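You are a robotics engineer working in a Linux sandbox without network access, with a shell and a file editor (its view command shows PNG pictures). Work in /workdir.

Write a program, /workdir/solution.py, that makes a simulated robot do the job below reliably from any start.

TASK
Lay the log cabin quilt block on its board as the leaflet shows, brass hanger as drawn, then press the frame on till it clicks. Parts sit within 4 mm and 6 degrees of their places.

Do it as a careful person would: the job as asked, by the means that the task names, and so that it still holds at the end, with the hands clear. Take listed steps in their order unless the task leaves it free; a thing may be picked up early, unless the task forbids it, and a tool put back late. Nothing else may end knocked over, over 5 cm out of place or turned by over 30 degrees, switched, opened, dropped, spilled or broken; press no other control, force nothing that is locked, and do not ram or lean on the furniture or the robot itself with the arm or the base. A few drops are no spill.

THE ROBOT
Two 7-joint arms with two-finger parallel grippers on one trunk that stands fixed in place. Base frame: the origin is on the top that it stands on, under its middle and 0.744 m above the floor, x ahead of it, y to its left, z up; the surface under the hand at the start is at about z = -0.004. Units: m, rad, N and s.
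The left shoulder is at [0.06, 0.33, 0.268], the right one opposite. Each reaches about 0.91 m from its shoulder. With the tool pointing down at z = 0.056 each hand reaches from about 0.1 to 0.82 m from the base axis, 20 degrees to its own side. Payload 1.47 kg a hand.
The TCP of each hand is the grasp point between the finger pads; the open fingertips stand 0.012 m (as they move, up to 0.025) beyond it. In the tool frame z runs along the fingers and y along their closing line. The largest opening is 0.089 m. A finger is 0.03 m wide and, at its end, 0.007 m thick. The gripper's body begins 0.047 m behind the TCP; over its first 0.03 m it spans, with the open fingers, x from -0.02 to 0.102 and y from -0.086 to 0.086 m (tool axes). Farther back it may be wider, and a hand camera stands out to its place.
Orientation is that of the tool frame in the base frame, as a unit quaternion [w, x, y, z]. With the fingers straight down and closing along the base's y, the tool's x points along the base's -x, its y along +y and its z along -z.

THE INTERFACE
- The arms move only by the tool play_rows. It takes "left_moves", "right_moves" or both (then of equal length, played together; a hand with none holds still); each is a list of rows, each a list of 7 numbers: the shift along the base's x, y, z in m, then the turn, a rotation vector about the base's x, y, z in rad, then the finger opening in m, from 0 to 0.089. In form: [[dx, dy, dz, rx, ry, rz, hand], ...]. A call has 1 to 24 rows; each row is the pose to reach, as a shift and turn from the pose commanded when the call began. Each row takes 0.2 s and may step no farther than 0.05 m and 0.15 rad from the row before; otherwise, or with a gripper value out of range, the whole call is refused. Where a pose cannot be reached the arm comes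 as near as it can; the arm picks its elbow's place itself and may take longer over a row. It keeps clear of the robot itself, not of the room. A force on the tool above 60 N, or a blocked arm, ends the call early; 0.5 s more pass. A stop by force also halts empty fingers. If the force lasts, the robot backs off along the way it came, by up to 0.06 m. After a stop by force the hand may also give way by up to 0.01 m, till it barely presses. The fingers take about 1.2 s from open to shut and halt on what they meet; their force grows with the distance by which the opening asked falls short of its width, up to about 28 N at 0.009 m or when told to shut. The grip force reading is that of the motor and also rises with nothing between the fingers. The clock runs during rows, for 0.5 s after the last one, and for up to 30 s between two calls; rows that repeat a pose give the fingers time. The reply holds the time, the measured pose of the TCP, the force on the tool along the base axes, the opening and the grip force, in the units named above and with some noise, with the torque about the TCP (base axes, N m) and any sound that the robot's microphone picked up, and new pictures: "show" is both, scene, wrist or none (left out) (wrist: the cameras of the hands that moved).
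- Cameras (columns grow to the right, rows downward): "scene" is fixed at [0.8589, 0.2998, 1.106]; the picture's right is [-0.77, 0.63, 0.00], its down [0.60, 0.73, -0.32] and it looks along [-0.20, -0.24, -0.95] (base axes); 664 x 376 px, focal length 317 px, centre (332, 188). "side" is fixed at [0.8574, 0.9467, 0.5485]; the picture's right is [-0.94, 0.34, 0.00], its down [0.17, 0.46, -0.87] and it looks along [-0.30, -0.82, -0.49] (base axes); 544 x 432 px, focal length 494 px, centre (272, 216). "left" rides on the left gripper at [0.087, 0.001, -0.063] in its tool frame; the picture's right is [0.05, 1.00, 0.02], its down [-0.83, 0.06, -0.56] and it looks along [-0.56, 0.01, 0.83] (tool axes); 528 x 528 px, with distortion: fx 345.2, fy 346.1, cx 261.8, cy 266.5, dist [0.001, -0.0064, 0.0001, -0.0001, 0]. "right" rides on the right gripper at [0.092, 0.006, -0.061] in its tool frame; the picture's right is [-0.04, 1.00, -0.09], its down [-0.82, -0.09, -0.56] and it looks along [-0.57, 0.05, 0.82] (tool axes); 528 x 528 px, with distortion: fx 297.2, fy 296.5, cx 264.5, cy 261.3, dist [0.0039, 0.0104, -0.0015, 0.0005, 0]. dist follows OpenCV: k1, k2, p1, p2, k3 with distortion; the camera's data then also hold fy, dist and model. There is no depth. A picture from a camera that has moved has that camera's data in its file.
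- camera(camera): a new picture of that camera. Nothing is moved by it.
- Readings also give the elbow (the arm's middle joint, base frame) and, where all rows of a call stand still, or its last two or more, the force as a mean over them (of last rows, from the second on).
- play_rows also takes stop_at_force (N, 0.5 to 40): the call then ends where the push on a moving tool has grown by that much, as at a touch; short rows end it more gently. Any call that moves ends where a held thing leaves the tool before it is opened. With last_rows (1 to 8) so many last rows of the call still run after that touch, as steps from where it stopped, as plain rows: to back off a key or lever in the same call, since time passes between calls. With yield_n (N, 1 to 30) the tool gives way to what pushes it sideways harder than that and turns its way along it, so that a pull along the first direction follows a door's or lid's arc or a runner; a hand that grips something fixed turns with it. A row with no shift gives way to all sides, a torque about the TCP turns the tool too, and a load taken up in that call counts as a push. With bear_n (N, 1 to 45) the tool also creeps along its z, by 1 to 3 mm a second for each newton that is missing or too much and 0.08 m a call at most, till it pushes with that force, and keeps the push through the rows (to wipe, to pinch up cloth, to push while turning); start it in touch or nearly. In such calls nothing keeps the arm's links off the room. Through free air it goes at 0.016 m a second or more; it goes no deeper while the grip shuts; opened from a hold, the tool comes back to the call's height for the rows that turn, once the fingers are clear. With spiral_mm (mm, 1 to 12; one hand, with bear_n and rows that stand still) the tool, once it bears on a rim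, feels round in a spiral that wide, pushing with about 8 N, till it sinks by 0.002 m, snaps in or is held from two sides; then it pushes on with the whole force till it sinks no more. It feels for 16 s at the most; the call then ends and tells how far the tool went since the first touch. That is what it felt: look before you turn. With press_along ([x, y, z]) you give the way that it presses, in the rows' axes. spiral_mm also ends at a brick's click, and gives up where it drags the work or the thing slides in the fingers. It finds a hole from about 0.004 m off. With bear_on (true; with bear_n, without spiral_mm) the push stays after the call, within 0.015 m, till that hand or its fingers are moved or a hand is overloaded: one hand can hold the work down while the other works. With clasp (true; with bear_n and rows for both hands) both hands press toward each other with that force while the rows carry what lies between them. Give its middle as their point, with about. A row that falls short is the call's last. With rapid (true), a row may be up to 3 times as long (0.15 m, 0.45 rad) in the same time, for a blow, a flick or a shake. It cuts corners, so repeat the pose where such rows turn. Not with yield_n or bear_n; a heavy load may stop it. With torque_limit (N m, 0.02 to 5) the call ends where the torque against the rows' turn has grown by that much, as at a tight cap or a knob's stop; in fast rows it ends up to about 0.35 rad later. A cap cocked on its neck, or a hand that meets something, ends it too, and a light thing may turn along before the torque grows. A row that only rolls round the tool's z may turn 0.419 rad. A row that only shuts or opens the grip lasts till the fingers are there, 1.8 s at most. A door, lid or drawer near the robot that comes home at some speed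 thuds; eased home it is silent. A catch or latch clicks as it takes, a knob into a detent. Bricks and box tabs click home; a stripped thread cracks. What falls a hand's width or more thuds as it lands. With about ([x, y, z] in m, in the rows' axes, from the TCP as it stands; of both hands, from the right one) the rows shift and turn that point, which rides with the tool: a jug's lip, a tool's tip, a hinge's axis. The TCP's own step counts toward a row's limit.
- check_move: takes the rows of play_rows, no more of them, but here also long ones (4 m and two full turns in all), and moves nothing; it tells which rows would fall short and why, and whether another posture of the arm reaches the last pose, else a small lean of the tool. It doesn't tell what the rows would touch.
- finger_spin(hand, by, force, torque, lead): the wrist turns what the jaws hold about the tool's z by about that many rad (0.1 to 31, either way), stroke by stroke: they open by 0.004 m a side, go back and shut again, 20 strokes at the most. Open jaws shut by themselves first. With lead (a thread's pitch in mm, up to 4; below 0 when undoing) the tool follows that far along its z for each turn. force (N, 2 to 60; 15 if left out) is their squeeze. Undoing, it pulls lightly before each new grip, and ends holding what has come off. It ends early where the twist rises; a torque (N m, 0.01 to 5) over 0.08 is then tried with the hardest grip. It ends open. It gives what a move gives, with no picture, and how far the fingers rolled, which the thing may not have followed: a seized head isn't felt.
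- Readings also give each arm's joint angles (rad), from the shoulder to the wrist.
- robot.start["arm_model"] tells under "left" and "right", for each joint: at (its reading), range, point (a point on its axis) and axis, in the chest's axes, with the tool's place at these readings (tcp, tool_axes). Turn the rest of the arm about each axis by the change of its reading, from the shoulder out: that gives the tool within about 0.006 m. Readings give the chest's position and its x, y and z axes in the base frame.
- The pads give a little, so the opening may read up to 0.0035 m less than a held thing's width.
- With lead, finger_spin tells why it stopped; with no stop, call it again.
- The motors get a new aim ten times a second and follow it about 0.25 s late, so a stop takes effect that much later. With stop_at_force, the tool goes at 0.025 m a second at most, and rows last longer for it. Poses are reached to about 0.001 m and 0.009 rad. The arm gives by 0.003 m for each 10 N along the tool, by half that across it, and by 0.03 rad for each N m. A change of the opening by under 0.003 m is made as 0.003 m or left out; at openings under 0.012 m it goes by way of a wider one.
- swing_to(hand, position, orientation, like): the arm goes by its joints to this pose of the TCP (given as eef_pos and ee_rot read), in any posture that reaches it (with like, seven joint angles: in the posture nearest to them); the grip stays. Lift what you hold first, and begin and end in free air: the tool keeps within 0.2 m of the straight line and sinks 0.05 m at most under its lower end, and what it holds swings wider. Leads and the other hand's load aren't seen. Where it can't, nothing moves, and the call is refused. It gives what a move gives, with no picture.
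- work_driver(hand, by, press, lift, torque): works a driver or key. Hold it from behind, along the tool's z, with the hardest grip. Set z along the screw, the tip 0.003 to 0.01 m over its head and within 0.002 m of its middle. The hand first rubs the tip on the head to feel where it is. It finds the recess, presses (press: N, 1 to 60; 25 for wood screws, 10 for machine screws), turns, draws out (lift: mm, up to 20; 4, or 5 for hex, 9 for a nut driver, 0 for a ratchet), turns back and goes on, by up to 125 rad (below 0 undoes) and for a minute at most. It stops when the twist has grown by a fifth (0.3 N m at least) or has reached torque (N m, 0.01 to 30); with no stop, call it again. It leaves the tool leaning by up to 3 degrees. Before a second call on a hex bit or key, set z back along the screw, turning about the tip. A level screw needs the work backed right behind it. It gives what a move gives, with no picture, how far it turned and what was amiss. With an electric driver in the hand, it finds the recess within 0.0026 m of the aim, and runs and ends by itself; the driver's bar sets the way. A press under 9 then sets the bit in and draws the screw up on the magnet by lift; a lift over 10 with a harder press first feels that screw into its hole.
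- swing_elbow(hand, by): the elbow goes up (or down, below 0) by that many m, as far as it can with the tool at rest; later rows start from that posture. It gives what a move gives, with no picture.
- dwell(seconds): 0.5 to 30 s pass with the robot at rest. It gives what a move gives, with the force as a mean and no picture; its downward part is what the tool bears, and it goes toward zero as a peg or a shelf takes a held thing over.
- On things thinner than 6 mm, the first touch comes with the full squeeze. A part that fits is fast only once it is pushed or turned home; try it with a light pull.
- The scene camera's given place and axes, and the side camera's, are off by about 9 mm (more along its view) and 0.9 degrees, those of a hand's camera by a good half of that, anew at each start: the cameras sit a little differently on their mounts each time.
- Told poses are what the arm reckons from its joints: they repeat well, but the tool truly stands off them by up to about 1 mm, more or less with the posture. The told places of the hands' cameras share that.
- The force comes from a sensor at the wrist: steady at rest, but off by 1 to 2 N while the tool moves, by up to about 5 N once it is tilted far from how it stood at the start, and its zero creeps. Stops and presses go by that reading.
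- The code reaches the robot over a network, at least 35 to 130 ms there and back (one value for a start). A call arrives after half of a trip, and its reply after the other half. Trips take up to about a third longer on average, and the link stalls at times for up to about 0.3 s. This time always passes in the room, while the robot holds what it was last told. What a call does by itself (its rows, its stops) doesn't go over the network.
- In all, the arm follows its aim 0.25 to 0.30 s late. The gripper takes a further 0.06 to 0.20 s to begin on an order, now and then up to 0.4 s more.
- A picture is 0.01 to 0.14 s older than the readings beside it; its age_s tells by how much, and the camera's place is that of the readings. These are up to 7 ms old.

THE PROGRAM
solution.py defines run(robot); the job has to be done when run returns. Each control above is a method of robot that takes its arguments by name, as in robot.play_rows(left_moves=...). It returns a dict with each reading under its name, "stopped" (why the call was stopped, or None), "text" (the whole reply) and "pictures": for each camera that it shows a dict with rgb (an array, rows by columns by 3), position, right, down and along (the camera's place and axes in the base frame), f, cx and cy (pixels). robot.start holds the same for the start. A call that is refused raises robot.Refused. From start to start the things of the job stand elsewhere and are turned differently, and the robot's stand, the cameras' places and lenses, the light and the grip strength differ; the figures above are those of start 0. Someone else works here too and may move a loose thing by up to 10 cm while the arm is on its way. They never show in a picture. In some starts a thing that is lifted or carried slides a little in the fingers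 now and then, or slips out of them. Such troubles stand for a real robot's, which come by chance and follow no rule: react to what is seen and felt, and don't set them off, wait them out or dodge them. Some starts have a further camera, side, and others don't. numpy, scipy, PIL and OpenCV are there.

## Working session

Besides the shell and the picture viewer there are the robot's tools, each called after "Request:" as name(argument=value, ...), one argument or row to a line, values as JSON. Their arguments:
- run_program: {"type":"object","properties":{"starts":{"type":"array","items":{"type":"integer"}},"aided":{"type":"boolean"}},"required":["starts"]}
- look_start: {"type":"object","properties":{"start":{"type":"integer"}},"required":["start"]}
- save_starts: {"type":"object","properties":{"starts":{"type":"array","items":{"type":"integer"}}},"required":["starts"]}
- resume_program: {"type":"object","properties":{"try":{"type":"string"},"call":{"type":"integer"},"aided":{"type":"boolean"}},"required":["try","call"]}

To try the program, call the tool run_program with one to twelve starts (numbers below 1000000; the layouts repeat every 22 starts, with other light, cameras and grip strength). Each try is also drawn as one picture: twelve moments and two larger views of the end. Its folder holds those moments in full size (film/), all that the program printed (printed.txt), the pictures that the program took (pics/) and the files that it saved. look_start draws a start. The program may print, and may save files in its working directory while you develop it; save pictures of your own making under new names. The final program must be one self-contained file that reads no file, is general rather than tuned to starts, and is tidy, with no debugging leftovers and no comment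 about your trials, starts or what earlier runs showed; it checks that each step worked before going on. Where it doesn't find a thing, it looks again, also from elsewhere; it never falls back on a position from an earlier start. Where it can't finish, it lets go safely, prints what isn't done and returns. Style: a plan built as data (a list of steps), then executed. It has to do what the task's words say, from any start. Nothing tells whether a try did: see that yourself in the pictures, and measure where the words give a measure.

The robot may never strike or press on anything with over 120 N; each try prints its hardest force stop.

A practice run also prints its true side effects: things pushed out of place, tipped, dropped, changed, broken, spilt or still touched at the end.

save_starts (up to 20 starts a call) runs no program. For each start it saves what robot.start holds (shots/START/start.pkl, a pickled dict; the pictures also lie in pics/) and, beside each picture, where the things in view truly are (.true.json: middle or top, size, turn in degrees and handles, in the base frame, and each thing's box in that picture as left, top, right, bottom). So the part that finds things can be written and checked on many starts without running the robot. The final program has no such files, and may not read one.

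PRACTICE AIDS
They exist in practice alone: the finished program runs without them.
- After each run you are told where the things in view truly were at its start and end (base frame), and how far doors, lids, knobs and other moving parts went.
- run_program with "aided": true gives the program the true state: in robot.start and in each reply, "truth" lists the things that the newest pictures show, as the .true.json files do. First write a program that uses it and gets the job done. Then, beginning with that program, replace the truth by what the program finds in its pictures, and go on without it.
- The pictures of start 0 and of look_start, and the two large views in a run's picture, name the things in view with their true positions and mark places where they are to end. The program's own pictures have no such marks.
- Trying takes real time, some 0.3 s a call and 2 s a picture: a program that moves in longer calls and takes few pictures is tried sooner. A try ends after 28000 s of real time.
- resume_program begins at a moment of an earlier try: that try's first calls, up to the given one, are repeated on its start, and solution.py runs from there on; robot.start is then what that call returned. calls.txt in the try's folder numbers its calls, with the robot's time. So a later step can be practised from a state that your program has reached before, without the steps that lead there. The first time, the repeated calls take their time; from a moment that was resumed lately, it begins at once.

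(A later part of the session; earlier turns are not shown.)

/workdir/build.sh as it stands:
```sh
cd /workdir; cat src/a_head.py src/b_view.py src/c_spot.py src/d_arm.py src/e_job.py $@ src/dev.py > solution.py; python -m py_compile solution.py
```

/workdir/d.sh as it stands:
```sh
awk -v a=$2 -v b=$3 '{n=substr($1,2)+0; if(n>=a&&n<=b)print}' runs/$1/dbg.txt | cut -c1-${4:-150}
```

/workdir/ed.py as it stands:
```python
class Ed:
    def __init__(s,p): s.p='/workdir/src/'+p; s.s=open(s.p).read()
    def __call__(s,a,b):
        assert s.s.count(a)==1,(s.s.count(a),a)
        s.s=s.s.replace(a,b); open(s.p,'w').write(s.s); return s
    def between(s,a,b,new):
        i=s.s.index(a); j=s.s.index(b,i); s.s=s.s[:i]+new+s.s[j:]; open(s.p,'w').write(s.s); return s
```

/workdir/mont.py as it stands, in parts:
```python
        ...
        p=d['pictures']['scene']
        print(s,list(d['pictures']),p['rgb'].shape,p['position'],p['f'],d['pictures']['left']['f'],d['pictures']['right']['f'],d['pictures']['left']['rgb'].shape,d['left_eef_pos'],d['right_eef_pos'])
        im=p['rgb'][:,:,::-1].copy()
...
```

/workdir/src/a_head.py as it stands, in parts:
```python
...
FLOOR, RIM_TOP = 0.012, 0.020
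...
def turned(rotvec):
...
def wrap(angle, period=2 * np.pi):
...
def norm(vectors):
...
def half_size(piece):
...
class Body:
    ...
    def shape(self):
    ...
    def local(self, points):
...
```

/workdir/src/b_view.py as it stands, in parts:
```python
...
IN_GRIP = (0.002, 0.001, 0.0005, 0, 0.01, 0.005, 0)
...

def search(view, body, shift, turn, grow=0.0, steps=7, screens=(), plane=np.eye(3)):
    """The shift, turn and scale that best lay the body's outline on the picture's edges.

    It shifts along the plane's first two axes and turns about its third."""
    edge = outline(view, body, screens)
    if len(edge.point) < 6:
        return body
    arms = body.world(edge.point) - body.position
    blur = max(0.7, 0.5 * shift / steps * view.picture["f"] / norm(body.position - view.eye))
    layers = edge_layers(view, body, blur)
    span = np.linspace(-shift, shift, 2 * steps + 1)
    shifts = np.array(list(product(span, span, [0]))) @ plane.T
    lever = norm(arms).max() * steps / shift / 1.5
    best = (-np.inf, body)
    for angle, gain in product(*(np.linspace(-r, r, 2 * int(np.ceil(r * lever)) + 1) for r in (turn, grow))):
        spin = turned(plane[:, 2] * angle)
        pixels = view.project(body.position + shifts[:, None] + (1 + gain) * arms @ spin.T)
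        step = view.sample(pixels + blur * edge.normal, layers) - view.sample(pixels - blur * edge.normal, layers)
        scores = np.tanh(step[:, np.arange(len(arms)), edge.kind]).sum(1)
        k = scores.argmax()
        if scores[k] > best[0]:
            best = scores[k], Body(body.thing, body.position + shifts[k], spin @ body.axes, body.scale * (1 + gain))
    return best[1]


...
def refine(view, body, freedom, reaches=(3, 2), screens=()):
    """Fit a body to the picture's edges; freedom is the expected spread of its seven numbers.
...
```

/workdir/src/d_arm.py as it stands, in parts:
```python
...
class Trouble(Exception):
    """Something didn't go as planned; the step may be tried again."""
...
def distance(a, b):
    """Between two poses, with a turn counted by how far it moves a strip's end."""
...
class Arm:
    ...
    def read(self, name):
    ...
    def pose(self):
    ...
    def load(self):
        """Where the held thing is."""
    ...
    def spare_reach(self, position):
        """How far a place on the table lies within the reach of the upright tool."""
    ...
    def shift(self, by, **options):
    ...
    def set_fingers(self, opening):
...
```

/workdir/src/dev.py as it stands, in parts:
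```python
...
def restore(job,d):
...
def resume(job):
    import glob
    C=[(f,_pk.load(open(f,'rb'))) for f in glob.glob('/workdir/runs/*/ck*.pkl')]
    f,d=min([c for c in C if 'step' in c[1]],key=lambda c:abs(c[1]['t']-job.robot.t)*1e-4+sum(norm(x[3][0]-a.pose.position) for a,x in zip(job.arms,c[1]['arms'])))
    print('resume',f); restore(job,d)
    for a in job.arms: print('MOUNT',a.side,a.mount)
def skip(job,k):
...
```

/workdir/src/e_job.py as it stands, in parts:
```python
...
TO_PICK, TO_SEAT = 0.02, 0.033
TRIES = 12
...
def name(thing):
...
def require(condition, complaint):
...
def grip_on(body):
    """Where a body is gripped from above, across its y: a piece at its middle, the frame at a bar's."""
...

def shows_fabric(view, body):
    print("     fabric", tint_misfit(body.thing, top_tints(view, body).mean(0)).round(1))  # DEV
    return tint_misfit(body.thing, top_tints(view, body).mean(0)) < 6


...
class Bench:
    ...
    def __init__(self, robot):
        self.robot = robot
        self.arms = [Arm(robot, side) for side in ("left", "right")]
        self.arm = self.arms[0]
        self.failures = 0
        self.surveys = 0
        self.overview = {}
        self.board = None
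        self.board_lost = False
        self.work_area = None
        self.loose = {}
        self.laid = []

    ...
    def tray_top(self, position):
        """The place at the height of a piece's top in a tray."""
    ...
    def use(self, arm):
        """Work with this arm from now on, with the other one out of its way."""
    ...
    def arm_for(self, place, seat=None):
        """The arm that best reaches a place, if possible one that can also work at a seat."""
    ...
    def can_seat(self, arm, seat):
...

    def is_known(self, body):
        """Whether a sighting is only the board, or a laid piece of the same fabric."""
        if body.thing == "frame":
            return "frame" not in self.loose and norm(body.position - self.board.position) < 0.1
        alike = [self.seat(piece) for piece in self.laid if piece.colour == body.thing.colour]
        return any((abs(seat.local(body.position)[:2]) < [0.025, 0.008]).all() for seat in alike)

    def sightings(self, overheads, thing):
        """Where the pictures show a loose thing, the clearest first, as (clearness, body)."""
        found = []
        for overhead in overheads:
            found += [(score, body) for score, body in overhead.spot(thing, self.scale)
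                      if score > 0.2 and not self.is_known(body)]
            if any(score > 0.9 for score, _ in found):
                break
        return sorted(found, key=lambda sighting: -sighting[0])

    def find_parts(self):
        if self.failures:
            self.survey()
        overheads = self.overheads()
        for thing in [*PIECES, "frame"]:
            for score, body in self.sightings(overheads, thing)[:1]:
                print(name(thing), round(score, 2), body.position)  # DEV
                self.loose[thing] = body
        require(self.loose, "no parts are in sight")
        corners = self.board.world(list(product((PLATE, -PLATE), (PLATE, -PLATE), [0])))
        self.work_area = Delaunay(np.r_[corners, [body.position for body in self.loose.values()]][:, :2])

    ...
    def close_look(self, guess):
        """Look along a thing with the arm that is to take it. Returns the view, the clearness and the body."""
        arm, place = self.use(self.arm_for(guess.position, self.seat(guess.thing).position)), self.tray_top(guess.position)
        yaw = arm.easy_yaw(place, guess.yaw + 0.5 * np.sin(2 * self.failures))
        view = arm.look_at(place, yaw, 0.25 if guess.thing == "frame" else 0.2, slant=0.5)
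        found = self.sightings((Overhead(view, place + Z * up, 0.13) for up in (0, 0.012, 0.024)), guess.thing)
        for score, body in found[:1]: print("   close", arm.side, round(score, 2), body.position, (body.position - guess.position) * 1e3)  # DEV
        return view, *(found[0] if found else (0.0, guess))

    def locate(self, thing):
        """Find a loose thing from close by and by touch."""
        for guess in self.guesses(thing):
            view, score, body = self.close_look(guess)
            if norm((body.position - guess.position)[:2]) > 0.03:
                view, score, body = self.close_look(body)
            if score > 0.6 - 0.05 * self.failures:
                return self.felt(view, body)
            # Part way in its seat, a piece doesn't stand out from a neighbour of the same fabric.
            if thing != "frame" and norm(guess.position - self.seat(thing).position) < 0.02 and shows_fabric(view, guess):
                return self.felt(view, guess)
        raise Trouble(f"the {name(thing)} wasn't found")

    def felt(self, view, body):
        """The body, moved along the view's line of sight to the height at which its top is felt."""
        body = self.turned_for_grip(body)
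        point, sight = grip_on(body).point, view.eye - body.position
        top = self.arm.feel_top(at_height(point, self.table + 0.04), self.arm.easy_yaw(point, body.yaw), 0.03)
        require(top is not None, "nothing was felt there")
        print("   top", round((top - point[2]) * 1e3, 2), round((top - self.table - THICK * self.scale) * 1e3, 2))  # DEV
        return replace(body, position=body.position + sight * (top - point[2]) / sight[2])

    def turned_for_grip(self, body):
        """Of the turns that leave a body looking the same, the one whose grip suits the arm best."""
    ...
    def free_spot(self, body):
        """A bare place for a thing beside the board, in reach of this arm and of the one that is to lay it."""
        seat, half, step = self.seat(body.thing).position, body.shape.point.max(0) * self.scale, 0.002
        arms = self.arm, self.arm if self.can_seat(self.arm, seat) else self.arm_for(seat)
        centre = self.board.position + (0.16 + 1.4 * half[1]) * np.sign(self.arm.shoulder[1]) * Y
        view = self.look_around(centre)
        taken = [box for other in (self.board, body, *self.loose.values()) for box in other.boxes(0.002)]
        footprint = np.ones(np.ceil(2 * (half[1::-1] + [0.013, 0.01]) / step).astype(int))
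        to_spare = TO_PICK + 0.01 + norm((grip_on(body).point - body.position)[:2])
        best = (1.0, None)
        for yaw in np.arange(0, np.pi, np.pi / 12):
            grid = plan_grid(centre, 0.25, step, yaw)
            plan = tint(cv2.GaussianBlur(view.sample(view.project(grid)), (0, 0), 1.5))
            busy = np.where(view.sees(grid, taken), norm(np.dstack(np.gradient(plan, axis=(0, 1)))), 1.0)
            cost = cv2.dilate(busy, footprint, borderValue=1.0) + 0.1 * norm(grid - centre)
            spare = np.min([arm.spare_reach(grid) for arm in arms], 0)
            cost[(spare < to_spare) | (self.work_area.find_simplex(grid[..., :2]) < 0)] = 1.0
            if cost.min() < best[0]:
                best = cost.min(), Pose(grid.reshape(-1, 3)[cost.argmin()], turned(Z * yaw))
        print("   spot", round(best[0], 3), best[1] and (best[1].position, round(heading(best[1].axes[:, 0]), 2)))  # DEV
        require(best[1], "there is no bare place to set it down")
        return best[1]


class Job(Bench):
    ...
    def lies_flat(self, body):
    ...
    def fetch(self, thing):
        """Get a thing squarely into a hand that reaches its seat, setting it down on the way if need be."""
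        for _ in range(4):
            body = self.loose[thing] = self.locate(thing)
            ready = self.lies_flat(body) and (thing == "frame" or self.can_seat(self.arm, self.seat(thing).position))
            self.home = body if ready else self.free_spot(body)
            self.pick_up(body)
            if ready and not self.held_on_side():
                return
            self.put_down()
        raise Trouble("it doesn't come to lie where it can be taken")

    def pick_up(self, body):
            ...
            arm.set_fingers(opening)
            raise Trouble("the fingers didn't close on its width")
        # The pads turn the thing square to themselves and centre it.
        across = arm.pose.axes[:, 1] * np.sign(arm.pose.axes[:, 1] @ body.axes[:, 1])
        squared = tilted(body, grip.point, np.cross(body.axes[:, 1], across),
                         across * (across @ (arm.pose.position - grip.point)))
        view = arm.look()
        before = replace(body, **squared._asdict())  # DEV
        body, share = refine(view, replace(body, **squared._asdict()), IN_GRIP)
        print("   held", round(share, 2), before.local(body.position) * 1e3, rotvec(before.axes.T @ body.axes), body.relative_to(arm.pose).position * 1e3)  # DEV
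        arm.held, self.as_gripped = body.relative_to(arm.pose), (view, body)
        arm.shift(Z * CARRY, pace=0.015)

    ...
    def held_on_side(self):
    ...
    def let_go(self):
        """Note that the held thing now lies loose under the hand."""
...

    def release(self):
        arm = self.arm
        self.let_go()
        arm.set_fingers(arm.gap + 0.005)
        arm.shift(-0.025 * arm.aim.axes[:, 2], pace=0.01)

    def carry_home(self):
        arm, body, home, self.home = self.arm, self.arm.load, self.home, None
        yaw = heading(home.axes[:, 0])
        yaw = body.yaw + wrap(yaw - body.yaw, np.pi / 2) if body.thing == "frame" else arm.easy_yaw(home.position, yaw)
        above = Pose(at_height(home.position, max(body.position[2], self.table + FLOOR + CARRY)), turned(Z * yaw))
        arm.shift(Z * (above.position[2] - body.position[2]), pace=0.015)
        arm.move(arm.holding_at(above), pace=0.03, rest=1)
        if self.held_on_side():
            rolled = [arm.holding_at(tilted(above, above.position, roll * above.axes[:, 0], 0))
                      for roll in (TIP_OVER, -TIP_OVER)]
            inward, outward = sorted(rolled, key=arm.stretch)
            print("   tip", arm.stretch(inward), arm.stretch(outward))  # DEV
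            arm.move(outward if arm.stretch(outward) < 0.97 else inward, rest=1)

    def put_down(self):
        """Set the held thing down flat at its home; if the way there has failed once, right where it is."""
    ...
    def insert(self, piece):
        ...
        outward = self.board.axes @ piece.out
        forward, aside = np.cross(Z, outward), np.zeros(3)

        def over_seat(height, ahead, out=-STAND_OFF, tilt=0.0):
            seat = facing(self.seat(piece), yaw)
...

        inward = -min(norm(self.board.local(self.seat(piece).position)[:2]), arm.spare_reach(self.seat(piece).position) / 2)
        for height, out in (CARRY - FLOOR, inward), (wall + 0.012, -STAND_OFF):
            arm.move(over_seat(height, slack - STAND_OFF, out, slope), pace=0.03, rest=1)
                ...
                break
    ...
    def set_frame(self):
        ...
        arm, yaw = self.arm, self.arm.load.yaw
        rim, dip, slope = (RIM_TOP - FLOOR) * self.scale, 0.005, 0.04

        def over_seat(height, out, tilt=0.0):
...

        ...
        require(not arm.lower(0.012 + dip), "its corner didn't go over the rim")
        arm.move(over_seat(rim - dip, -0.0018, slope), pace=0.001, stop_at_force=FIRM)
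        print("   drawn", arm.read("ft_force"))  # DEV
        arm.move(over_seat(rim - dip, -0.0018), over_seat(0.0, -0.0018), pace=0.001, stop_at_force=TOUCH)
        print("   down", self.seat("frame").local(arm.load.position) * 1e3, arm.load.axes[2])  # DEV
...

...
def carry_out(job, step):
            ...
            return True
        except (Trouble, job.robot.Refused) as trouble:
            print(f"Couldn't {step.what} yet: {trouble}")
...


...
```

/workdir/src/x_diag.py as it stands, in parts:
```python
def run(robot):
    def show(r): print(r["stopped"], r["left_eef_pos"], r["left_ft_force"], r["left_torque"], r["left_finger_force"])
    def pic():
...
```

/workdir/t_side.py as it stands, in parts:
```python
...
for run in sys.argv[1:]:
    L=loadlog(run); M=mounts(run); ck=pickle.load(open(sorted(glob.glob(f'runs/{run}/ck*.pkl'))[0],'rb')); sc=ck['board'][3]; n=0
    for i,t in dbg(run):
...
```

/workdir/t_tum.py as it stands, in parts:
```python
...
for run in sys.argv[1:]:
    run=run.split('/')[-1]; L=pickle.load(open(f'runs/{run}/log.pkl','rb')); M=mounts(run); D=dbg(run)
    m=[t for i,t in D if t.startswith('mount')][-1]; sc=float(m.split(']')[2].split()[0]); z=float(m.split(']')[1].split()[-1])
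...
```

```bash
cd /workdir && nproc; cat t_pc.py | head -30; time python t_close.py runs/023_start12 runs/023_start13 runs/023_start15 runs/023_start16 runs/020_start1 runs/020_start2
```

```text
2
from util import *
import time,sys
exec(''.join(open('src/'+f).read() for f in('a_head.py','b_view.py','c_spot.py')))
D=pickle.load(open('data.pkl','rb')); kinds=sys.argv[1:]
R=[];C=[];n=0;t0=time.time()
for d in D:
    if d['c'] not in kinds or not d['out']: continue
    v=View(d['p'],screens=[Box(*b) for b in d['fb']]); P=np.array([o[1] for o in d['out']]); c=(P.min(0)+P.max(0))/2; c[2]=d['z']+.019
    plan=Overhead(v,c,max(.3,abs(P-c)[:,:2].max()+.09)); n+=1
    for i,pos,yaw,col in d['out']:
        sl=norm((pos-v.eye)[:2])/(v.eye-pos)[2]
        if sl>1.2: continue
        got=False
        for s,b in plan.spot(PIECES[i],d['sc']):
            ok=norm((b.position-pos)[:2])<.016
            if ok and got: continue
            got|=ok; R.append((d['s'],i,ok,s))
            if (ok and s<.7) or (not ok and s>.62): C.append(crop(draw(v,[b],outline),v.project(b.position),90,200,f"{d['s']} {PIECES[i][:2]} {'T' if ok else 'BAD'} {s:.2f}"))
        if not got: R.append((d['s'],i,1,-9)); C.append(crop(v.picture['rgb'],v.project(pos),90,200,f"{d['s']} {PIECES[i][:2]} miss"))
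R=np.array(R); np.set_printoptions(precision=2,suppress=True,linewidth=200)
for k in FABRICS:
    m=np.array([PIECES[int(i)].colour==k for i in R[:,1]]); g=R[m&(R[:,2]==1)]; b=R[m&(R[:,2]==0)]; miss=(g[:,3]==-9).sum(); g=g[g[:,3]>-9]
    print(k,len(g),'miss',miss,'clear',np.percentile(g[:,3],[0,5,20,50]),'BAD',len(b),np.sort(b[:,3])[-4:])
print((time.time()-t0)/n); save('a.png',grid(C[:40],8))
purple 16 clear [0.96 0.98 0.99] bad 0.09 rms [1.02 0.58 1.1 ] max [2.34 1.13 2.86]
yellow 15 clear [0.92 0.94 0.99] bad 0.21 rms [1.26 0.58 1.36] max [2.43 1.37 2.35]
blue 18 clear [0.8  0.82 0.9 ] bad 0.61 rms [0.74 0.46 1.07] max [1.75 1.13 3.74]
pink 27 clear [1. 1. 1.] bad 0.07 rms [1.02 0.51 1.36] max [2.89 1.19 3.57]
teal 41 clear [0.96 0.99 1.  ] bad 0.74 rms [1.1  0.63 1.21] max [2.58 1.74 3.37]
cream 28 clear [0.99 0.99 1.  ] bad 0.43 rms [1.2  1.13 2.12] max [3.19 2.9  3.87]
red 17 clear [0.   0.94 1.  ] bad 0.06 rms [1.32 1.12 2.02] max [3.12 2.58 3.1 ]
2
real	2m11.692s
user	2m10.391s
sys	0m1.064s
```

View /workdir/v/a.png

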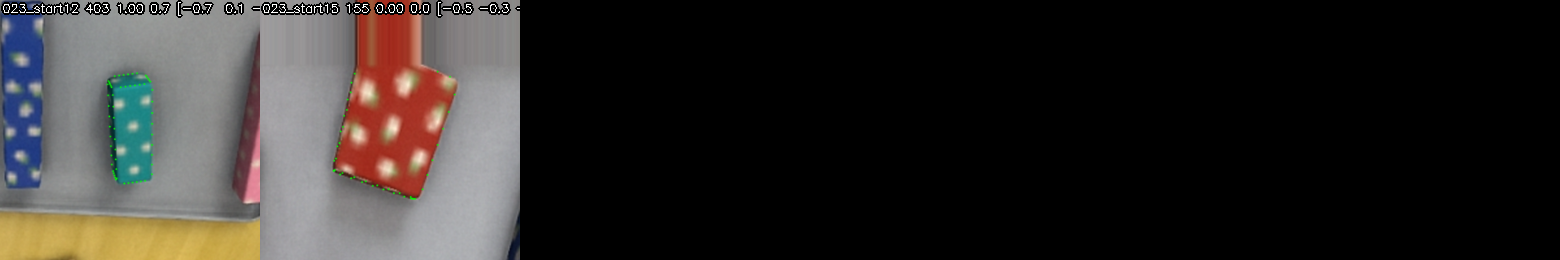

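```bash
cd /workdir && python - <<'E'
from ed import Ed
e=Ed('e_job.py')
e.between('    def is_known(self, body):','    def sightings','''    def is_known(self, view, body):
        """Whether a sighting is only the board, or a laid piece of the same fabric."""
        if body.thing == "frame":
            return "frame" not in self.loose and norm(body.position - self.board.position) < 0.1
        return any((abs(seat.local(along_sight(view, body, seat.position[2]).position)[:2]) < [0.025, 0.008]).all()
                   and abs(wrap(body.yaw - seat.yaw, np.pi)) < 0.3
                   for seat in map(self.seat, self.laid) if seat.thing.colour == body.thing.colour)

''')
e('not self.is_known(body)]','not self.is_known(overhead.view, body)]')
e('''def shows_fabric(view, body):''','''def along_sight(view, body, z):
    """The body, moved along the view's line of sight to a height."""
    sight = view.eye - body.position
    return replace(body, position=body.position + sight * (z - body.position[2]) / sight[2])


def shows_fabric(view, body):''')
e('''        """The body, moved along the view's line of sight to the height at which its top is felt."""
        body = self.turned_for_grip(body)
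        point, sight = grip_on(body).point, view.eye - body.position
''','''        """A sighted body, at the height at which its top is felt."""
        body = self.turned_for_grip(body)
        point = grip_on(body).point
''')
e('''        return replace(body, position=body.position + sight * (top - point[2]) / sight[2])''','''        return along_sight(view, body, body.position[2] + top - point[2])''')
e('''        self.work_area = None
''','''        self.work_area = None
        self.first_seen = {}
''')
e('''        require(self.loose, "no parts are in sight")
''','''        require(self.loose, "no parts are in sight")
        self.first_seen = dict(self.loose)
''')
e('''        """A bare place for a thing beside the board, in reach of this arm and of the one that is to lay it."""
        seat, half, step = self.seat(body.thing).position, body.shape.point.max(0) * self.scale, 0.002
''','''        """A bare place for a piece beside the board, in reach of this arm and of the one that is to lay it."""
        seat, half, step = self.seat(body.thing).position, half_size(body.thing) * self.scale, 0.002
''')
e('''        centre = self.board.position + (0.16 + 1.4 * half[1]) * np.sign(self.arm.shoulder[1]) * Y''','''        centre = self.board.position + 0.175 * np.sign(self.arm.shoulder[1]) * Y''')
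e('''        to_spare = TO_PICK + 0.01 + norm((grip_on(body).point - body.position)[:2])
''','')
e('cost[(spare < to_spare) |','cost[(spare < TO_PICK + 0.01) |')
e.between('        for _ in range(4):\n            body = self.loose','        raise Trouble("it doesn\'t come','''        on_side = False
        for _ in range(4):
            body = self.loose[thing] = self.locate(thing)
            if thing == "frame":
                ready = self.lies_flat(body) or self.failures > TRIES // 2
                self.home = body if ready else self.first_seen.get(thing, body)
            else:
                ready = self.lies_flat(body) and self.can_seat(self.arm, self.seat(thing).position)
                self.home = body if ready and not on_side else self.free_spot(body)
            self.pick_up(body)
            on_side = self.held_on_side()
            if ready and not on_side:
                return
            self.put_down()
''')
e.between('    def release(self):','    def carry_home','''    def release(self):
        """Open and draw the fingers off; level from a tipped strip, so that it falls after them."""
        arm = self.arm
        back = -0.025 * arm.aim.axes[:, 2] * [1, 1, 0.2 if self.held_on_side() else 1]
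        self.let_go()
        arm.set_fingers(arm.gap + 0.005)
        arm.shift(back, pace=0.01)

''')
e('''        if self.held_on_side():
            arm.shift(Z * 0.003)
''','')
d=Ed('dev.py')
d.between("    import glob\n","    for a in job.arms: print('MOUNT'","""    f=open('/workdir/resume.txt').read().strip(); d=_pk.load(open('/workdir/runs/'+f,'rb'))
    print('resume',f); restore(job,d)
    for a in job.arms:
        if distance(a.aim,a.pose)>.004: a.aim=a.pose; a.parked=False
        a.opening=a.gap
""")
E
sh build.sh; ls runs/025_start4/ck* runs/025_start17/ck* runs/025_start20/ck* runs/025_start14/ck*| cut -c6- | tr '\n' ' '; sh d.sh 025_start14 200 260 | cut -d' ' -f1,3-
```

```text
025_start14/ck1050.pkl 025_start14/ck1059.pkl 025_start14/ck1122.pkl 025_start14/ck1138.pkl 025_start14/ck1145.pkl 025_start14/ck184.pkl 025_start14/ck42.pkl 025_start14/ck444.pkl 025_start14/ck482.pkl 025_start14/ck522.pkl 025_start14/ck60.pkl 025_start14/ck611.pkl 025_start14/ck652.pkl 025_start14/ck744.pkl 025_start14/ck787.pkl 025_start14/ck829.pkl 025_start14/ck889.pkl 025_start14/ck947.pkl 025_start14/ck98.pkl 025_start17/ck1439.pkl 025_start17/ck144.pkl 025_start17/ck237.pkl 025_start17/ck414.pkl 025_start17/ck42.pkl 025_start17/ck504.pkl 025_start17/ck545.pkl 025_start17/ck60.pkl 025_start17/ck606.pkl 025_start17/ck644.pkl 025_start20/ck118.pkl 025_start20/ck1295.pkl 025_start20/ck156.pkl 025_start20/ck227.pkl 025_start20/ck294.pkl 025_start20/ck354.pkl 025_start20/ck42.pkl 025_start20/ck436.pkl 025_start20/ck503.pkl 025_start20/ck561.pkl 025_start20/ck60.pkl 025_start20/ck623.pkl 025_start20/ck705.pkl 025_start20/ck789.pkl 025_start20/ck847.pkl 025_start20/ck907.pkl 025_start20/ck916.pkl 025_start4/ck143.pkl 025_start4/ck1434.pkl 025_start4/ck227.pkl 025_start4/ck287.pkl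 025_start4/ck327.pkl 025_start4/ck411.pkl 025_start4/ck43.pkl 025_start4/ck502.pkl 025_start4/ck593.pkl 025_start4/ck61.pkl 025_start4/ck684.pkl 025_start4/ck726.pkl 025_start4/ck786.pkl [200    gap 0.0199 0.0197 8.0
[201    held 0.94 [-0.0362  0.0164  0.0957] [ 0.      0.0086 -0.0056] [ 0.2718 -0.0165 24.9349]
[205 Couldn't lay the yellow 7 x 1 piece yet: INJECTED [0.586, 0.24, 0.009] tilt 90
[206 LAY yellow 7 x 1 piece
[208    close left 0.68 [0.5863 0.2404 0.0119] [ 10.767    7.4515 -44.0654]
[211    top -0.97 3.85
[214    hover 0.72 1.55 [0.6875 0.8479 0.    ] -0.0318
[217    gap 0.016 0.0197 8.1
[218    held 0.31 [-0.2147 -0.3497 -0.4802] [0.     0.0082 0.0011] [ 0.1424  0.3511 25.2518]
[221    tip 0.5995431688574397 0.9478825969821635
[223    put [0.5859 0.2395 0.0121]
[229    close left 0.72 [0.5825 0.25   0.0117] [-3.1582 10.2795 -2.6795]
[233    top -0.59 4.07
[236    hover 0.53 1.36 [ 1.1052 -1.0643  0.    ] 0.0003
[239    gap 0.0164 0.0197 8.2
[240    held 0.4 [-0.0678 -0.281  -0.2549] [0.     0.0036 0.0044] [ 0.359   0.2822 25.0061]
[243    tip 0.588112268964912 0.9466453725140398
[245    put [0.5823 0.248  0.0172]
[251    close left 0.71 [0.5801 0.252  0.0092] [ -2.967    2.2132 -10.008 ]
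[255    top 1.69 3.84
[258    hover 0.34 1.44 [0.2103 0.5691 0.    ] 0.0005
```

```bash
cd /workdir && cat > res.py <<'E'
"res.py RUN CALL ... : writes resume.txt"
import sys,pickle,glob,re
o=[]
for run,call in zip(sys.argv[1::2],map(int,sys.argv[2::2])):
    L=pickle.load(open(f'runs/{run}/log.pkl','rb')); r=next(L[k][2] for k in range(call,0,-1) if 'left_eef_pos' in L[k][2])
    k=max(n for n in (int(re.search(r'ck(\d+)',f)[1]) for f in glob.glob(f'runs/{run}/ck*.pkl')) if n<=call)
    o.append((f'{run}/ck{k}.pkl',list(r['left_eef_pos'])+list(r['right_eef_pos'])))
open('resume.txt','w').write(repr(o)); print(o)
E
python - <<'E'
from ed import Ed
Ed('dev.py')("f=open('/workdir/resume.txt').read().strip();","f=min(eval(open('/workdir/resume.txt').read()),key=lambda c:norm(np.concatenate([a.pose.position for a in job.arms])-c[1]))[0];")
E
python res.py 025_start4 808 025_start17 664 025_start14 206 025_start20 936; sh build.sh; sed -n '806,810p' runs/025_start4/calls.txt | cut -c1-120
```

```text
[('025_start4/ck786.pkl', [0.3027, 0.7083, 0.3799, 0.5444, -0.0704, 0.1208]), ('025_start17/ck644.pkl', [0.3039, 0.7075, 0.3798, 0.5471, 0.009, 0.1253]), ('025_start14/ck184.pkl', [0.5759, 0.2332, 0.1256, 0.3027, -0.7089, 0.3798]), ('025_start20/ck916.pkl', [0.4893, 0.1822, 0.1356, 0.3042, -0.7076, 0.3802])]
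806 1289.0 s play_rows
807 1289.0 s camera
808 1290.7 s play_rows
809 1292.5 s play_rows
810 1292.7 s camera
```

Request:
resume_program(
  try="025_start4",
  call=808,
  aided=true,
)

```text
start 4: the program ran to its end; ended at 1635 s after 220 calls; force stops 0; side effects: none; picture: runs/026_start4/film.png
truly, at the start (base frame, m): hearth square middle [0.614, -0.399, 0.008], turned 162.0 degrees; quilt strip middle [0.593, 0.54, 0.004], turned -170.0 degrees; quilt strip middle [0.521, -0.214, 0.008], turned 119.0 degrees; quilt strip middle [0.651, 0.257, 0.008], turned 77.0 degrees; quilt strip middle [0.449, -0.381, 0.008], turned -63.0 degrees; quilt strip middle [0.682, -0.257, 0.008], turned -126.0 degrees; quilt strip middle [0.456, -0.229, 0.008], turned 103.0 degrees; quilt strip middle [0.672, -0.389, 0.008], turned -111.0 degrees; quilt strip middle [0.508, -0.333, 0.008], turned 77.0 degrees; quilt strip middle [0.624, 0.414, 0.008], turned -96.0 degrees; quilt strip middle [0.617, -0.277, 0.008], turned -99.0 degrees; quilt strip middle [0.571, 0.321, 0.008], turned -97.0 degrees; quilt strip middle [0.569, -0.28, 0.008], turned -90.0 degrees; block frame middle [0.449, 0.341, 0.011], turned -96.0 degrees; leaflet middle [0.235, -0.33, 0.129], turned 99.0 degrees; backing board middle [0.514, 0.033, 0.006], turned 55.0 degrees
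truly, at the end (base frame, m): hearth square middle [0.527, 0.022, 0.016], turned -123.0 degrees; quilt strip middle [0.543, 0.047, 0.016], turned 148.0 degrees; quilt strip middle [0.508, 0.047, 0.016], turned -123.0 degrees; quilt strip middle [0.504, 0.002, 0.016], turned -33.0 degrees; quilt strip middle [0.553, 0.006, 0.016], turned 57.0 degrees; quilt strip middle [0.555, 0.063, 0.016], turned 147.0 degrees; quilt strip middle [0.491, 0.056, 0.016], turned -123.0 degrees; quilt strip middle [0.493, -0.014, 0.016], turned 147.0 degrees; quilt strip middle [0.569, -0.004, 0.016], turned 57.0 degrees; quilt strip middle [0.565, 0.079, 0.016], turned 147.0 degrees; quilt strip middle [0.475, 0.067, 0.016], turned -123.0 degrees; quilt strip middle [0.483, -0.031, 0.016], turned 147.0 degrees; quilt strip middle [0.585, -0.015, 0.016], turned -123.0 degrees; block frame middle [0.528, 0.022, 0.019], turned -123.0 degrees; yellow t-shirt middle [0.189, 0.467, 0.028], its own corners (two of the hem, then the upper outer ends) [[0.267, 0.48, -0.002], [0.196, 0.464, -0.002], [0.13, 0.56, -0.003], [0.251, 0.396, -0.003]], the middle of its top edge [0.103, 0.48, 0.001], 20% lying open
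MB 160 real 369 0 [220 1635s] The block is laid and the frame has clicked on.
```

```bash
cd /workdir; ls runs | tail -3; sh d.sh 026_start4 0 70 130 | cut -d' ' -f1,3-
```

```text
025_start4
025_start6
026_start4
[0 resume 025_start4/ck786.pkl
[0 MOUNT left [-0.0006  0.0066  0.0035  0.0034  0.0018 -0.0026]
[0 MOUNT right [-0.0098 -0.0052 -0.007   0.0018  0.0036 -0.0042]
[0 LAY cream 3 x 1 piece
[3    close right 0.9 [ 0.5374 -0.1253  0.0089] [16.8729 90.3733  6.3687]
[5    close right 0.69 [ 0.5438 -0.1263  0.0183] [ 6.3801 -0.9804  9.4106]
[8    top -10.72 3.35
[13    hover 0.56 1.2 [-0.1955 -0.6508  0.    ] 0.0123
[16    gap 0.0155 0.019 7.3
[17    held 0.02 [0.0842 0.6345 0.0546] [ 0.     -0.0023  0.0001] [ 0.2902 -0.6163 25.2598]
[20    tip 0.5095009235515883 1.0188176576033174
[22    put [ 0.539  -0.1234  0.0125]
[27    close right 1.0 [ 0.5333 -0.1298  0.0023] [-5.7198 -6.395  -6.6563]
[31    top 1.27 -0.63
[34    spot 0.01 (array([ 0.5307, -0.2165, -0.0035]), 0.0)
[38    hover 0.67 1.94 [-0.5253  0.1565  0.    ] 0.0045
[41    gap 0.0192 0.019 7.6
[42    held 1.0 [ 1.1304 -0.4139  0.4997] [-0.      0.0112 -0.0013] [ 1.4009  0.402  24.7055]
[45      slip [0 0] 0.66 0.66
[45    board [0.95] [ 0.3003 -0.3143] -0.0025
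[47      slip [0 0] 0.66 0.66
[47    board [0.95] [-0.0713 -0.263 ] 0.0005
[50    pushed [ 1.9  0.6 -1. ] -0.32
[52    down 7.72 [ 1.3 -0.5 -0.2] [0.04 0.22 0.04] 0.85
[59    felt -0.49
[65    board [0.88, 1.0] [-1.5724  3.5858] 0.0008
[65    laid 1.0 [ 0.5194 -0.1167] 0.0011
[65      fabric 1.8
[65 LAY cream 2 x 1 piece
```

Request:
resume_program(
  try="025_start17",
  call=664,
  aided=true,
)

```text
start 17: the program ran to its end; ended at 1748 s after 400 calls; force stops 0; side effects: none; picture: runs/027_start17/film.png
truly, at the start (base frame, m): hearth square middle [0.593, -0.341, 0.011], turned -94.0 degrees; quilt strip middle [0.586, 0.555, 0.007], turned 38.0 degrees; quilt strip middle [0.518, -0.179, 0.011], turned 93.0 degrees; quilt strip middle [0.698, 0.29, 0.011], turned -92.0 degrees; quilt strip middle [0.656, -0.218, 0.011], turned -113.0 degrees; quilt strip middle [0.435, -0.32, 0.011], turned -107.0 degrees; quilt strip middle [0.452, -0.18, 0.011], turned 78.0 degrees; quilt strip middle [0.652, -0.341, 0.011], turned -102.0 degrees; quilt strip middle [0.704, 0.438, 0.011], turned -91.0 degrees; quilt strip middle [0.498, -0.309, 0.011], turned -101.0 degrees; quilt strip middle [0.612, -0.209, 0.011], turned -102.0 degrees; quilt strip middle [0.649, 0.328, 0.011], turned -95.0 degrees; quilt strip middle [0.561, -0.238, 0.011], turned -106.0 degrees; block frame middle [0.51, 0.383, 0.015], turned -87.0 degrees; leaflet middle [0.269, -0.282, 0.132], turned 81.0 degrees; backing board middle [0.522, 0.033, 0.009], turned 82.0 degrees
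truly, at the end (base frame, m): hearth square middle [0.546, 0.028, 0.019], turned -95.0 degrees; quilt strip middle [0.549, 0.06, 0.019], turned -6.0 degrees; quilt strip middle [0.516, 0.042, 0.019], turned 84.0 degrees; quilt strip middle [0.534, -0.001, 0.019], turned -6.0 degrees; quilt strip middle [0.577, 0.027, 0.019], turned -96.0 degrees; quilt strip middle [0.551, 0.079, 0.019], turned 174.0 degrees; quilt strip middle [0.497, 0.044, 0.019], turned 84.0 degrees; quilt strip middle [0.531, -0.02, 0.019], turned 174.0 degrees; quilt strip middle [0.596, 0.024, 0.019], turned 84.0 degrees; quilt strip middle [0.553, 0.098, 0.019], turned 174.0 degrees; quilt strip middle [0.478, 0.046, 0.019], turned -96.0 degrees; quilt strip middle [0.529, -0.039, 0.019], turned 174.0 degrees; quilt strip middle [0.615, 0.021, 0.019], turned -96.0 degrees; block frame middle [0.546, 0.029, 0.023], turned -96.0 degrees; yellow t-shirt middle [0.263, 0.547, 0.031], its own corners (two of the hem, then the upper outer ends) [[0.343, 0.549, 0.001], [0.27, 0.542, 0.001], [0.218, 0.647, 0.0], [0.315, 0.468, 0.0]], the middle of its top edge [0.181, 0.572, 0.004], 20% lying open
MB 317 real 745 0 [400 1748s] The block is laid and the frame has clicked on.
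```

Request:
resume_program(
  try="025_start20",
  call=936,
  aided=true,
)

```text
start 20: the program ran to its end; ended at 2343 s after 615 calls; force stops 0; side effects: none; picture: runs/028_start20/film.png
truly, at the start (base frame, m): hearth square middle [0.563, -0.401, 0.011], turned 172.0 degrees; quilt strip middle [0.644, 0.512, 0.007], turned -42.0 degrees; quilt strip middle [0.7, 0.24, 0.011], turned -122.0 degrees; quilt strip middle [0.52, -0.227, 0.011], turned 73.0 degrees; quilt strip middle [0.421, -0.318, 0.011], turned -91.0 degrees; quilt strip middle [0.653, -0.239, 0.011], turned -94.0 degrees; quilt strip middle [0.637, -0.389, 0.016], turned 58.0 degrees; quilt strip middle [0.469, -0.209, 0.011], turned -118.0 degrees; quilt strip middle [0.488, -0.324, 0.011], turned -94.0 degrees; quilt strip middle [0.687, 0.396, 0.011], turned -87.0 degrees; quilt strip middle [0.623, 0.264, 0.011], turned 84.0 degrees; quilt strip middle [0.586, -0.292, 0.011], turned 70.0 degrees; quilt strip middle [0.538, -0.294, 0.011], turned -104.0 degrees; block frame middle [0.489, 0.335, 0.014], turned -93.0 degrees; leaflet middle [0.258, -0.217, 0.132], turned 85.0 degrees; backing board middle [0.572, 0.019, 0.009], turned 77.0 degrees
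truly, at the end (base frame, m): hearth square middle [0.586, 0.017, 0.019], turned 168.0 degrees; quilt strip middle [0.592, 0.046, 0.019], turned -12.0 degrees; quilt strip middle [0.558, 0.031, 0.019], turned 78.0 degrees; quilt strip middle [0.569, -0.01, 0.019], turned -12.0 degrees; quilt strip middle [0.614, 0.01, 0.019], turned -102.0 degrees; quilt strip middle [0.595, 0.064, 0.019], turned 168.0 degrees; quilt strip middle [0.54, 0.036, 0.019], turned 78.0 degrees; quilt strip middle [0.565, -0.028, 0.019], turned 168.0 degrees; quilt strip middle [0.633, 0.007, 0.019], turned -102.0 degrees; quilt strip middle [0.599, 0.083, 0.019], turned 168.0 degrees; quilt strip middle [0.521, 0.04, 0.019], turned -102.0 degrees; quilt strip middle [0.562, -0.047, 0.019], turned -12.0 degrees; quilt strip middle [0.651, 0.003, 0.019], turned -102.0 degrees; block frame middle [0.585, 0.017, 0.022], turned -102.0 degrees; yellow t-shirt middle [0.255, 0.503, 0.031], its own corners (two of the hem, then the upper outer ends) [[0.335, 0.503, 0.001], [0.262, 0.499, 0.001], [0.212, 0.604, 0.0], [0.305, 0.423, 0.0]], the middle of its top edge [0.173, 0.531, 0.004], 20% lying open
MB 322 real 937 7 [615 2343s] The block is laid and the frame has clicked on.
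```

```bash
cd /workdir && sh d.sh 028_start20 0 110 130 | grep -v -E "square|gap" | cut -d' ' -f1,3-; sh d.sh 028_start20 540 620 130 | grep -v -E "square|gap|press" | cut -d' ' -f1,3-; sh d.sh 027_start17 0 60 100 | grep -E "tip|put|top|close" | cut -d' ' -f1,3-
```

```text
[0 resume 025_start20/ck916.pkl
[0 MOUNT left [ 0.0028  0.0024 -0.0017  0.0032  0.0056 -0.0007]
[0 MOUNT right [0.0066 0.0017 0.0008 0.0017 0.0012 0.0165]
[0 LAY frame
[4    close left 0.53 [0.55   0.2325 0.0197] [  60.7811 -102.1027   14.0047]
[8    close left 0.65 [0.5544 0.2262 0.0031] [  4.4476  -6.2844 -16.6188]
[12    top 6.32 16.1
[15    hover 0.38 0.48 [-4.8709  3.0611  0.    ] -0.0115
[19    held 0.12 [ 1.1861 -0.1864 -0.3661] [0.     0.0159 0.0016] [ -1.0118 -83.9872  33.9604]
[23    put [0.5539 0.224  0.0098]
[28    close left 0.62 [0.5531 0.2213 0.0139] [-0.7912 -2.6524  4.7105]
[32    top -4.27 16.37
[35    hover 0.37 0.47 [-0.5208 -0.593   0.    ] -0.0032
[39    held 0.12 [0.9768 0.1361 0.3326] [-0.      0.0233  0.004 ] [ -1.0598 -83.68    32.9166]
[43    put [0.5535 0.2229 0.0109]
[48    close left 0.68 [0.5583 0.2311 0.0025] [ 4.7868  8.168  -7.7852]
[52    top 6.69 15.93
[55    hover 0.34 0.44 [-7.1521  3.1061  0.    ] -0.0107
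[59    held 0.45 [ 1.5152 -0.1509 -0.4298] [ 0.      0.0149 -0.0013] [ -1.31   -83.9534  33.7836]
[63    put [0.5582 0.2279 0.0094]
[68    close left 0.57 [0.5563 0.227  0.0147] [-1.9745 -0.8751  5.9084]
[72    close left 0.56 [0.5622 0.2375 0.0017] [ 4.0547  3.0239 -5.7833]
[98    close left 0.61 [0.5576 0.2276 0.0135] [-1.8449 -7.7885 -0.2964]
[102    top -4.12 16.07
[105    hover 0.37 0.47 [-0.3092 -0.4769  0.    ] -0.0103
[109    held 0.12 [ 1.3465 -0.1022 -0.4184] [0.     0.0152 0.0017] [ -1.6378 -83.907   33.9339]
[543    held 0.67 [-0.9834  0.2762 -1.4854] [ 0.      0.0123 -0.0034] [-1.306  83.5467 35.4749]
[547    put [0.5871 0.2747 0.006 ]
[549 Couldn't set the frame on yet: it doesn't come to lie where it can be taken
[550 LAY frame
[552    close left 0.67 [0.5895 0.2664 0.0142] [ 2.4278 -8.2857  8.839 ]
[556    top -6.43 14.51
[559    hover 0.64 0.74 [0.6497 1.6681 0.    ] 0.0101
[563    held 0.59 [ 0.2868  0.1612 -0.7615] [ 0.      0.0268 -0.002 ] [ 0.0628 83.6562 34.1189]
[566    carried 0.5 [-0.1085 -0.27   -0.0014] [-0.      0.0011  0.0027]
[566      fabric 1.7
[566      fabric 1.5
[566      fabric 1.1
[566      fabric 1.1
[566      fabric 1.2
[569    drawn [ 2.6  0.2 -1.2]
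[570    down [-1.8471  1.7702  5.4662] [-0.0167  0.0187  0.9997]
[575    frame 0.53 [1.5807 1.6798 0.    ]
[579    bar 1.37
[583    bar 1.3
[587    bar 1.21
[591    bar 1.21
[594    frame 0.55 [1.2695 1.3557 0.    ]
[615 The block is laid and the frame has clicked on.
[10    close right 0.49 [ 0.5518 -0.0968  0.0131] [0.0847 1.5301 3.9012]
[35    close right 0.68 [ 0.5504 -0.1009  0.0113] [-0.3412  1.2927  3.3566]
[39    top -0.63 3.02
[49    tip 0.600146191595309 0.9680620819338029
[51    put [ 0.5505 -0.1003  0.0276]
[56    close right 0.71 [ 0.5512 -0.1015  0.0113] [  0.6256  -1.1966 -16.0438]
[60    top -0.66 3.0
```

```bash
cd /workdir && python - <<'E'
from ed import Ed
Ed('dev.py')("    if d['area'] is not None:","    job.first_seen=dict(job.loose)\n    if d['area'] is not None:")
E
sh build.sh; sh d.sh 027_start17 60 130 100 | grep -E "tip|put|top|close|spot|LAY" | cut -d' ' -f1,3-
```

```text
[60    top -0.66 3.0
[63    spot 0.014 (array([ 0.5749, -0.2019, -0.0003]), 1.05)
[74    tip 0.5308806081353062 1.014167265667076
[76    put [ 0.5745 -0.202   0.0164]
[81    close right 1.0 [ 0.5697 -0.1988  0.0112] [-4.7883  3.1826 -4.9541]
[85    top -0.43 3.11
[88    spot 0.017 (array([ 0.489 , -0.2586, -0.0003]), 2.62)
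[119 LAY teal 4 x 1 piece
[123    close right 1.0 [ 0.6568 -0.219   0.0114] [0.6416 3.0894 0.854 ]
[127    top -0.74 3.01
```

Request:
resume_program(
  try="025_start20",
  call=936,
  aided=true,
)

```text
start 20: the program ran to its end; ended at 1613 s after 122 calls; force stops 0; side effects: none; picture: runs/029_start20/film.png
truly, at the start (base frame, m): hearth square middle [0.563, -0.401, 0.011], turned 172.0 degrees; quilt strip middle [0.644, 0.512, 0.007], turned -42.0 degrees; quilt strip middle [0.7, 0.24, 0.011], turned -122.0 degrees; quilt strip middle [0.52, -0.227, 0.011], turned 73.0 degrees; quilt strip middle [0.421, -0.318, 0.011], turned -91.0 degrees; quilt strip middle [0.653, -0.239, 0.011], turned -94.0 degrees; quilt strip middle [0.637, -0.389, 0.016], turned 58.0 degrees; quilt strip middle [0.469, -0.209, 0.011], turned -118.0 degrees; quilt strip middle [0.488, -0.324, 0.011], turned -94.0 degrees; quilt strip middle [0.687, 0.396, 0.011], turned -87.0 degrees; quilt strip middle [0.623, 0.264, 0.011], turned 84.0 degrees; quilt strip middle [0.586, -0.292, 0.011], turned 70.0 degrees; quilt strip middle [0.538, -0.294, 0.011], turned -104.0 degrees; block frame middle [0.489, 0.335, 0.014], turned -93.0 degrees; leaflet middle [0.258, -0.217, 0.132], turned 85.0 degrees; backing board middle [0.572, 0.019, 0.009], turned 77.0 degrees
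truly, at the end (base frame, m): hearth square middle [0.586, 0.017, 0.019], turned 168.0 degrees; quilt strip middle [0.592, 0.046, 0.019], turned -12.0 degrees; quilt strip middle [0.558, 0.032, 0.019], turned 78.0 degrees; quilt strip middle [0.569, -0.01, 0.019], turned -12.0 degrees; quilt strip middle [0.614, 0.011, 0.019], turned -102.0 degrees; quilt strip middle [0.596, 0.064, 0.019], turned 168.0 degrees; quilt strip middle [0.54, 0.037, 0.019], turned 78.0 degrees; quilt strip middle [0.566, -0.028, 0.019], turned 168.0 degrees; quilt strip middle [0.633, 0.008, 0.019], turned -102.0 degrees; quilt strip middle [0.599, 0.083, 0.019], turned 168.0 degrees; quilt strip middle [0.522, 0.04, 0.019], turned -102.0 degrees; quilt strip middle [0.562, -0.047, 0.019], turned -12.0 degrees; quilt strip middle [0.651, 0.003, 0.019], turned -102.0 degrees; block frame middle [0.586, 0.017, 0.022], turned -102.0 degrees; yellow t-shirt middle [0.255, 0.503, 0.031], its own corners (two of the hem, then the upper outer ends) [[0.335, 0.503, 0.001], [0.262, 0.499, 0.001], [0.212, 0.604, 0.0], [0.305, 0.423, 0.0]], the middle of its top edge [0.173, 0.531, 0.004], 20% lying open
MB 316 real 216 0 [122 1613s] The block is laid and the frame has clicked on.
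```

```bash
cd /workdir && python - <<'E'
from ed import Ed
b=Ed('b_view.py')
b('''def search(view, body, shift, turn, grow=0.0, steps=7, screens=(), plane=np.eye(3)):
    """The shift, turn and scale that best lay the body's outline on the picture's edges.

    It shifts along the plane's first two axes and turns about its third."""''','''def search(view, body, shift, turn, grow=0.0, steps=7, screens=()):
    """The body with the level shift, turn and scale that best lay its outline on the picture's edges."""''')
b('np.array(list(product(span, span, [0]))) @ plane.T','np.array(list(product(span, span, [0])))')
b('spin = turned(plane[:, 2] * angle)','spin = turned(Z * angle)')
e=Ed('e_job.py')
e('''            for score, body in self.sightings(overheads, thing)[:1]:
                print(name(thing), round(score, 2), body.position)  # DEV''','''            for _, body in self.sightings(overheads, thing)[:1]:
                print(name(thing), round(_, 2), body.position)  # DEV''')
e('''        body, share = refine(view, replace(body, **squared._asdict()), IN_GRIP)
        print("   held", round(share, 2),''','''        body, _ = refine(view, replace(body, **squared._asdict()), IN_GRIP)
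        print("   held", round(_, 2),''')
e('''        rim, dip, slope = (RIM_TOP - FLOOR) * self.scale, 0.005, 0.04
''','''        rim, dip, slope, drawn_in = (RIM_TOP - FLOOR) * self.scale, 0.005, 0.04, -0.0018
''')
e('over_seat(rim - dip, -0.0018, slope)','over_seat(rim - dip, drawn_in, slope)')
e('over_seat(rim - dip, -0.0018), over_seat(0.0, -0.0018)','over_seat(rim - dip, drawn_in), over_seat(0.0, drawn_in)')
e('''        arm, place = self.use(self.arm_for(guess.position, self.seat(guess.thing).position)), self.tray_top(guess.position)
''','''        arm = self.use(self.arm_for(guess.position, self.seat(guess.thing).position))
        place = self.tray_top(guess.position)
''')
e('''            if thing != "frame" and norm(guess.position - self.seat(thing).position) < 0.02 and shows_fabric(view, guess):
''','''            at_seat = thing != "frame" and norm(guess.position - self.seat(thing).position) < 0.02
            if at_seat and shows_fabric(view, guess):
''')
e('''        inward = -min(norm(self.board.local(self.seat(piece).position)[:2]), arm.spare_reach(self.seat(piece).position) / 2)
''','''        middle = self.seat(piece).position
        inward = -min(norm(self.board.local(middle)[:2]), arm.spare_reach(middle) / 2)
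''')
e('except (Trouble, job.robot.Refused) as trouble:','except (Trouble, job.robot.Refused, ValueError, cv2.error) as trouble:')
E
cat > final.sh <<'E'
cd /workdir; python - <<'P'
import re
parts=[''.join(l for l in open('src/'+f) if not l.rstrip().endswith('# DEV')).strip('\n') for f in('a_head.py','b_view.py','c_spot.py','d_arm.py','e_job.py')]
open('final.py','w').write('\n\n\n'.join(parts)+'\n')
P
python -m py_compile final.py; wc -l final.py; awk 'length>120{print FILENAME": "FNR" long"}' final.py; grep -n -E "DEV|pickle|open\(|truth|print\(" final.py
E
sh final.sh; python -m pyflakes final.py 2>&1 | head -3; python - <<'E'
import ast,re
s=open('/workdir/final.py').read(); t=ast.parse(s)
names=set()
for n in ast.walk(t):
    if isinstance(n,(ast.FunctionDef,ast.ClassDef)): names.add(n.name)
    if isinstance(n,ast.Name) and isinstance(n.ctx,ast.Store) and n.id.isupper(): names.add(n.id)
    if isinstance(n,ast.Attribute) and isinstance(n.ctx,ast.Store): names.add(n.attr)
print([n for n in names if len(re.findall(r'\b'+n+r'\b',s))<2])
for f in ast.walk(t):
    if isinstance(f,ast.FunctionDef):
        st={n.id for n in ast.walk(f) if isinstance(n,ast.Name) and isinstance(n.ctx,ast.Store)}|{a.arg for a in f.args.args}; ld={n.id for n in ast.walk(f) if isinstance(n,ast.Name) and isinstance(n.ctx,ast.Load)}
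        if st-ld-{'_','self'}: print(f.name,st-ld)
E
sh build.sh
```

```text
1559 final.py
1548:            print(f"Couldn't {step.what} yet: {trouble}")
1557:            print("Not done: " + "; ".join(left.what for left in PLAN[done:]))
1559:    print("The block is laid and the frame has clicked on.")
python3.13: No module named pyflakes
[]
```

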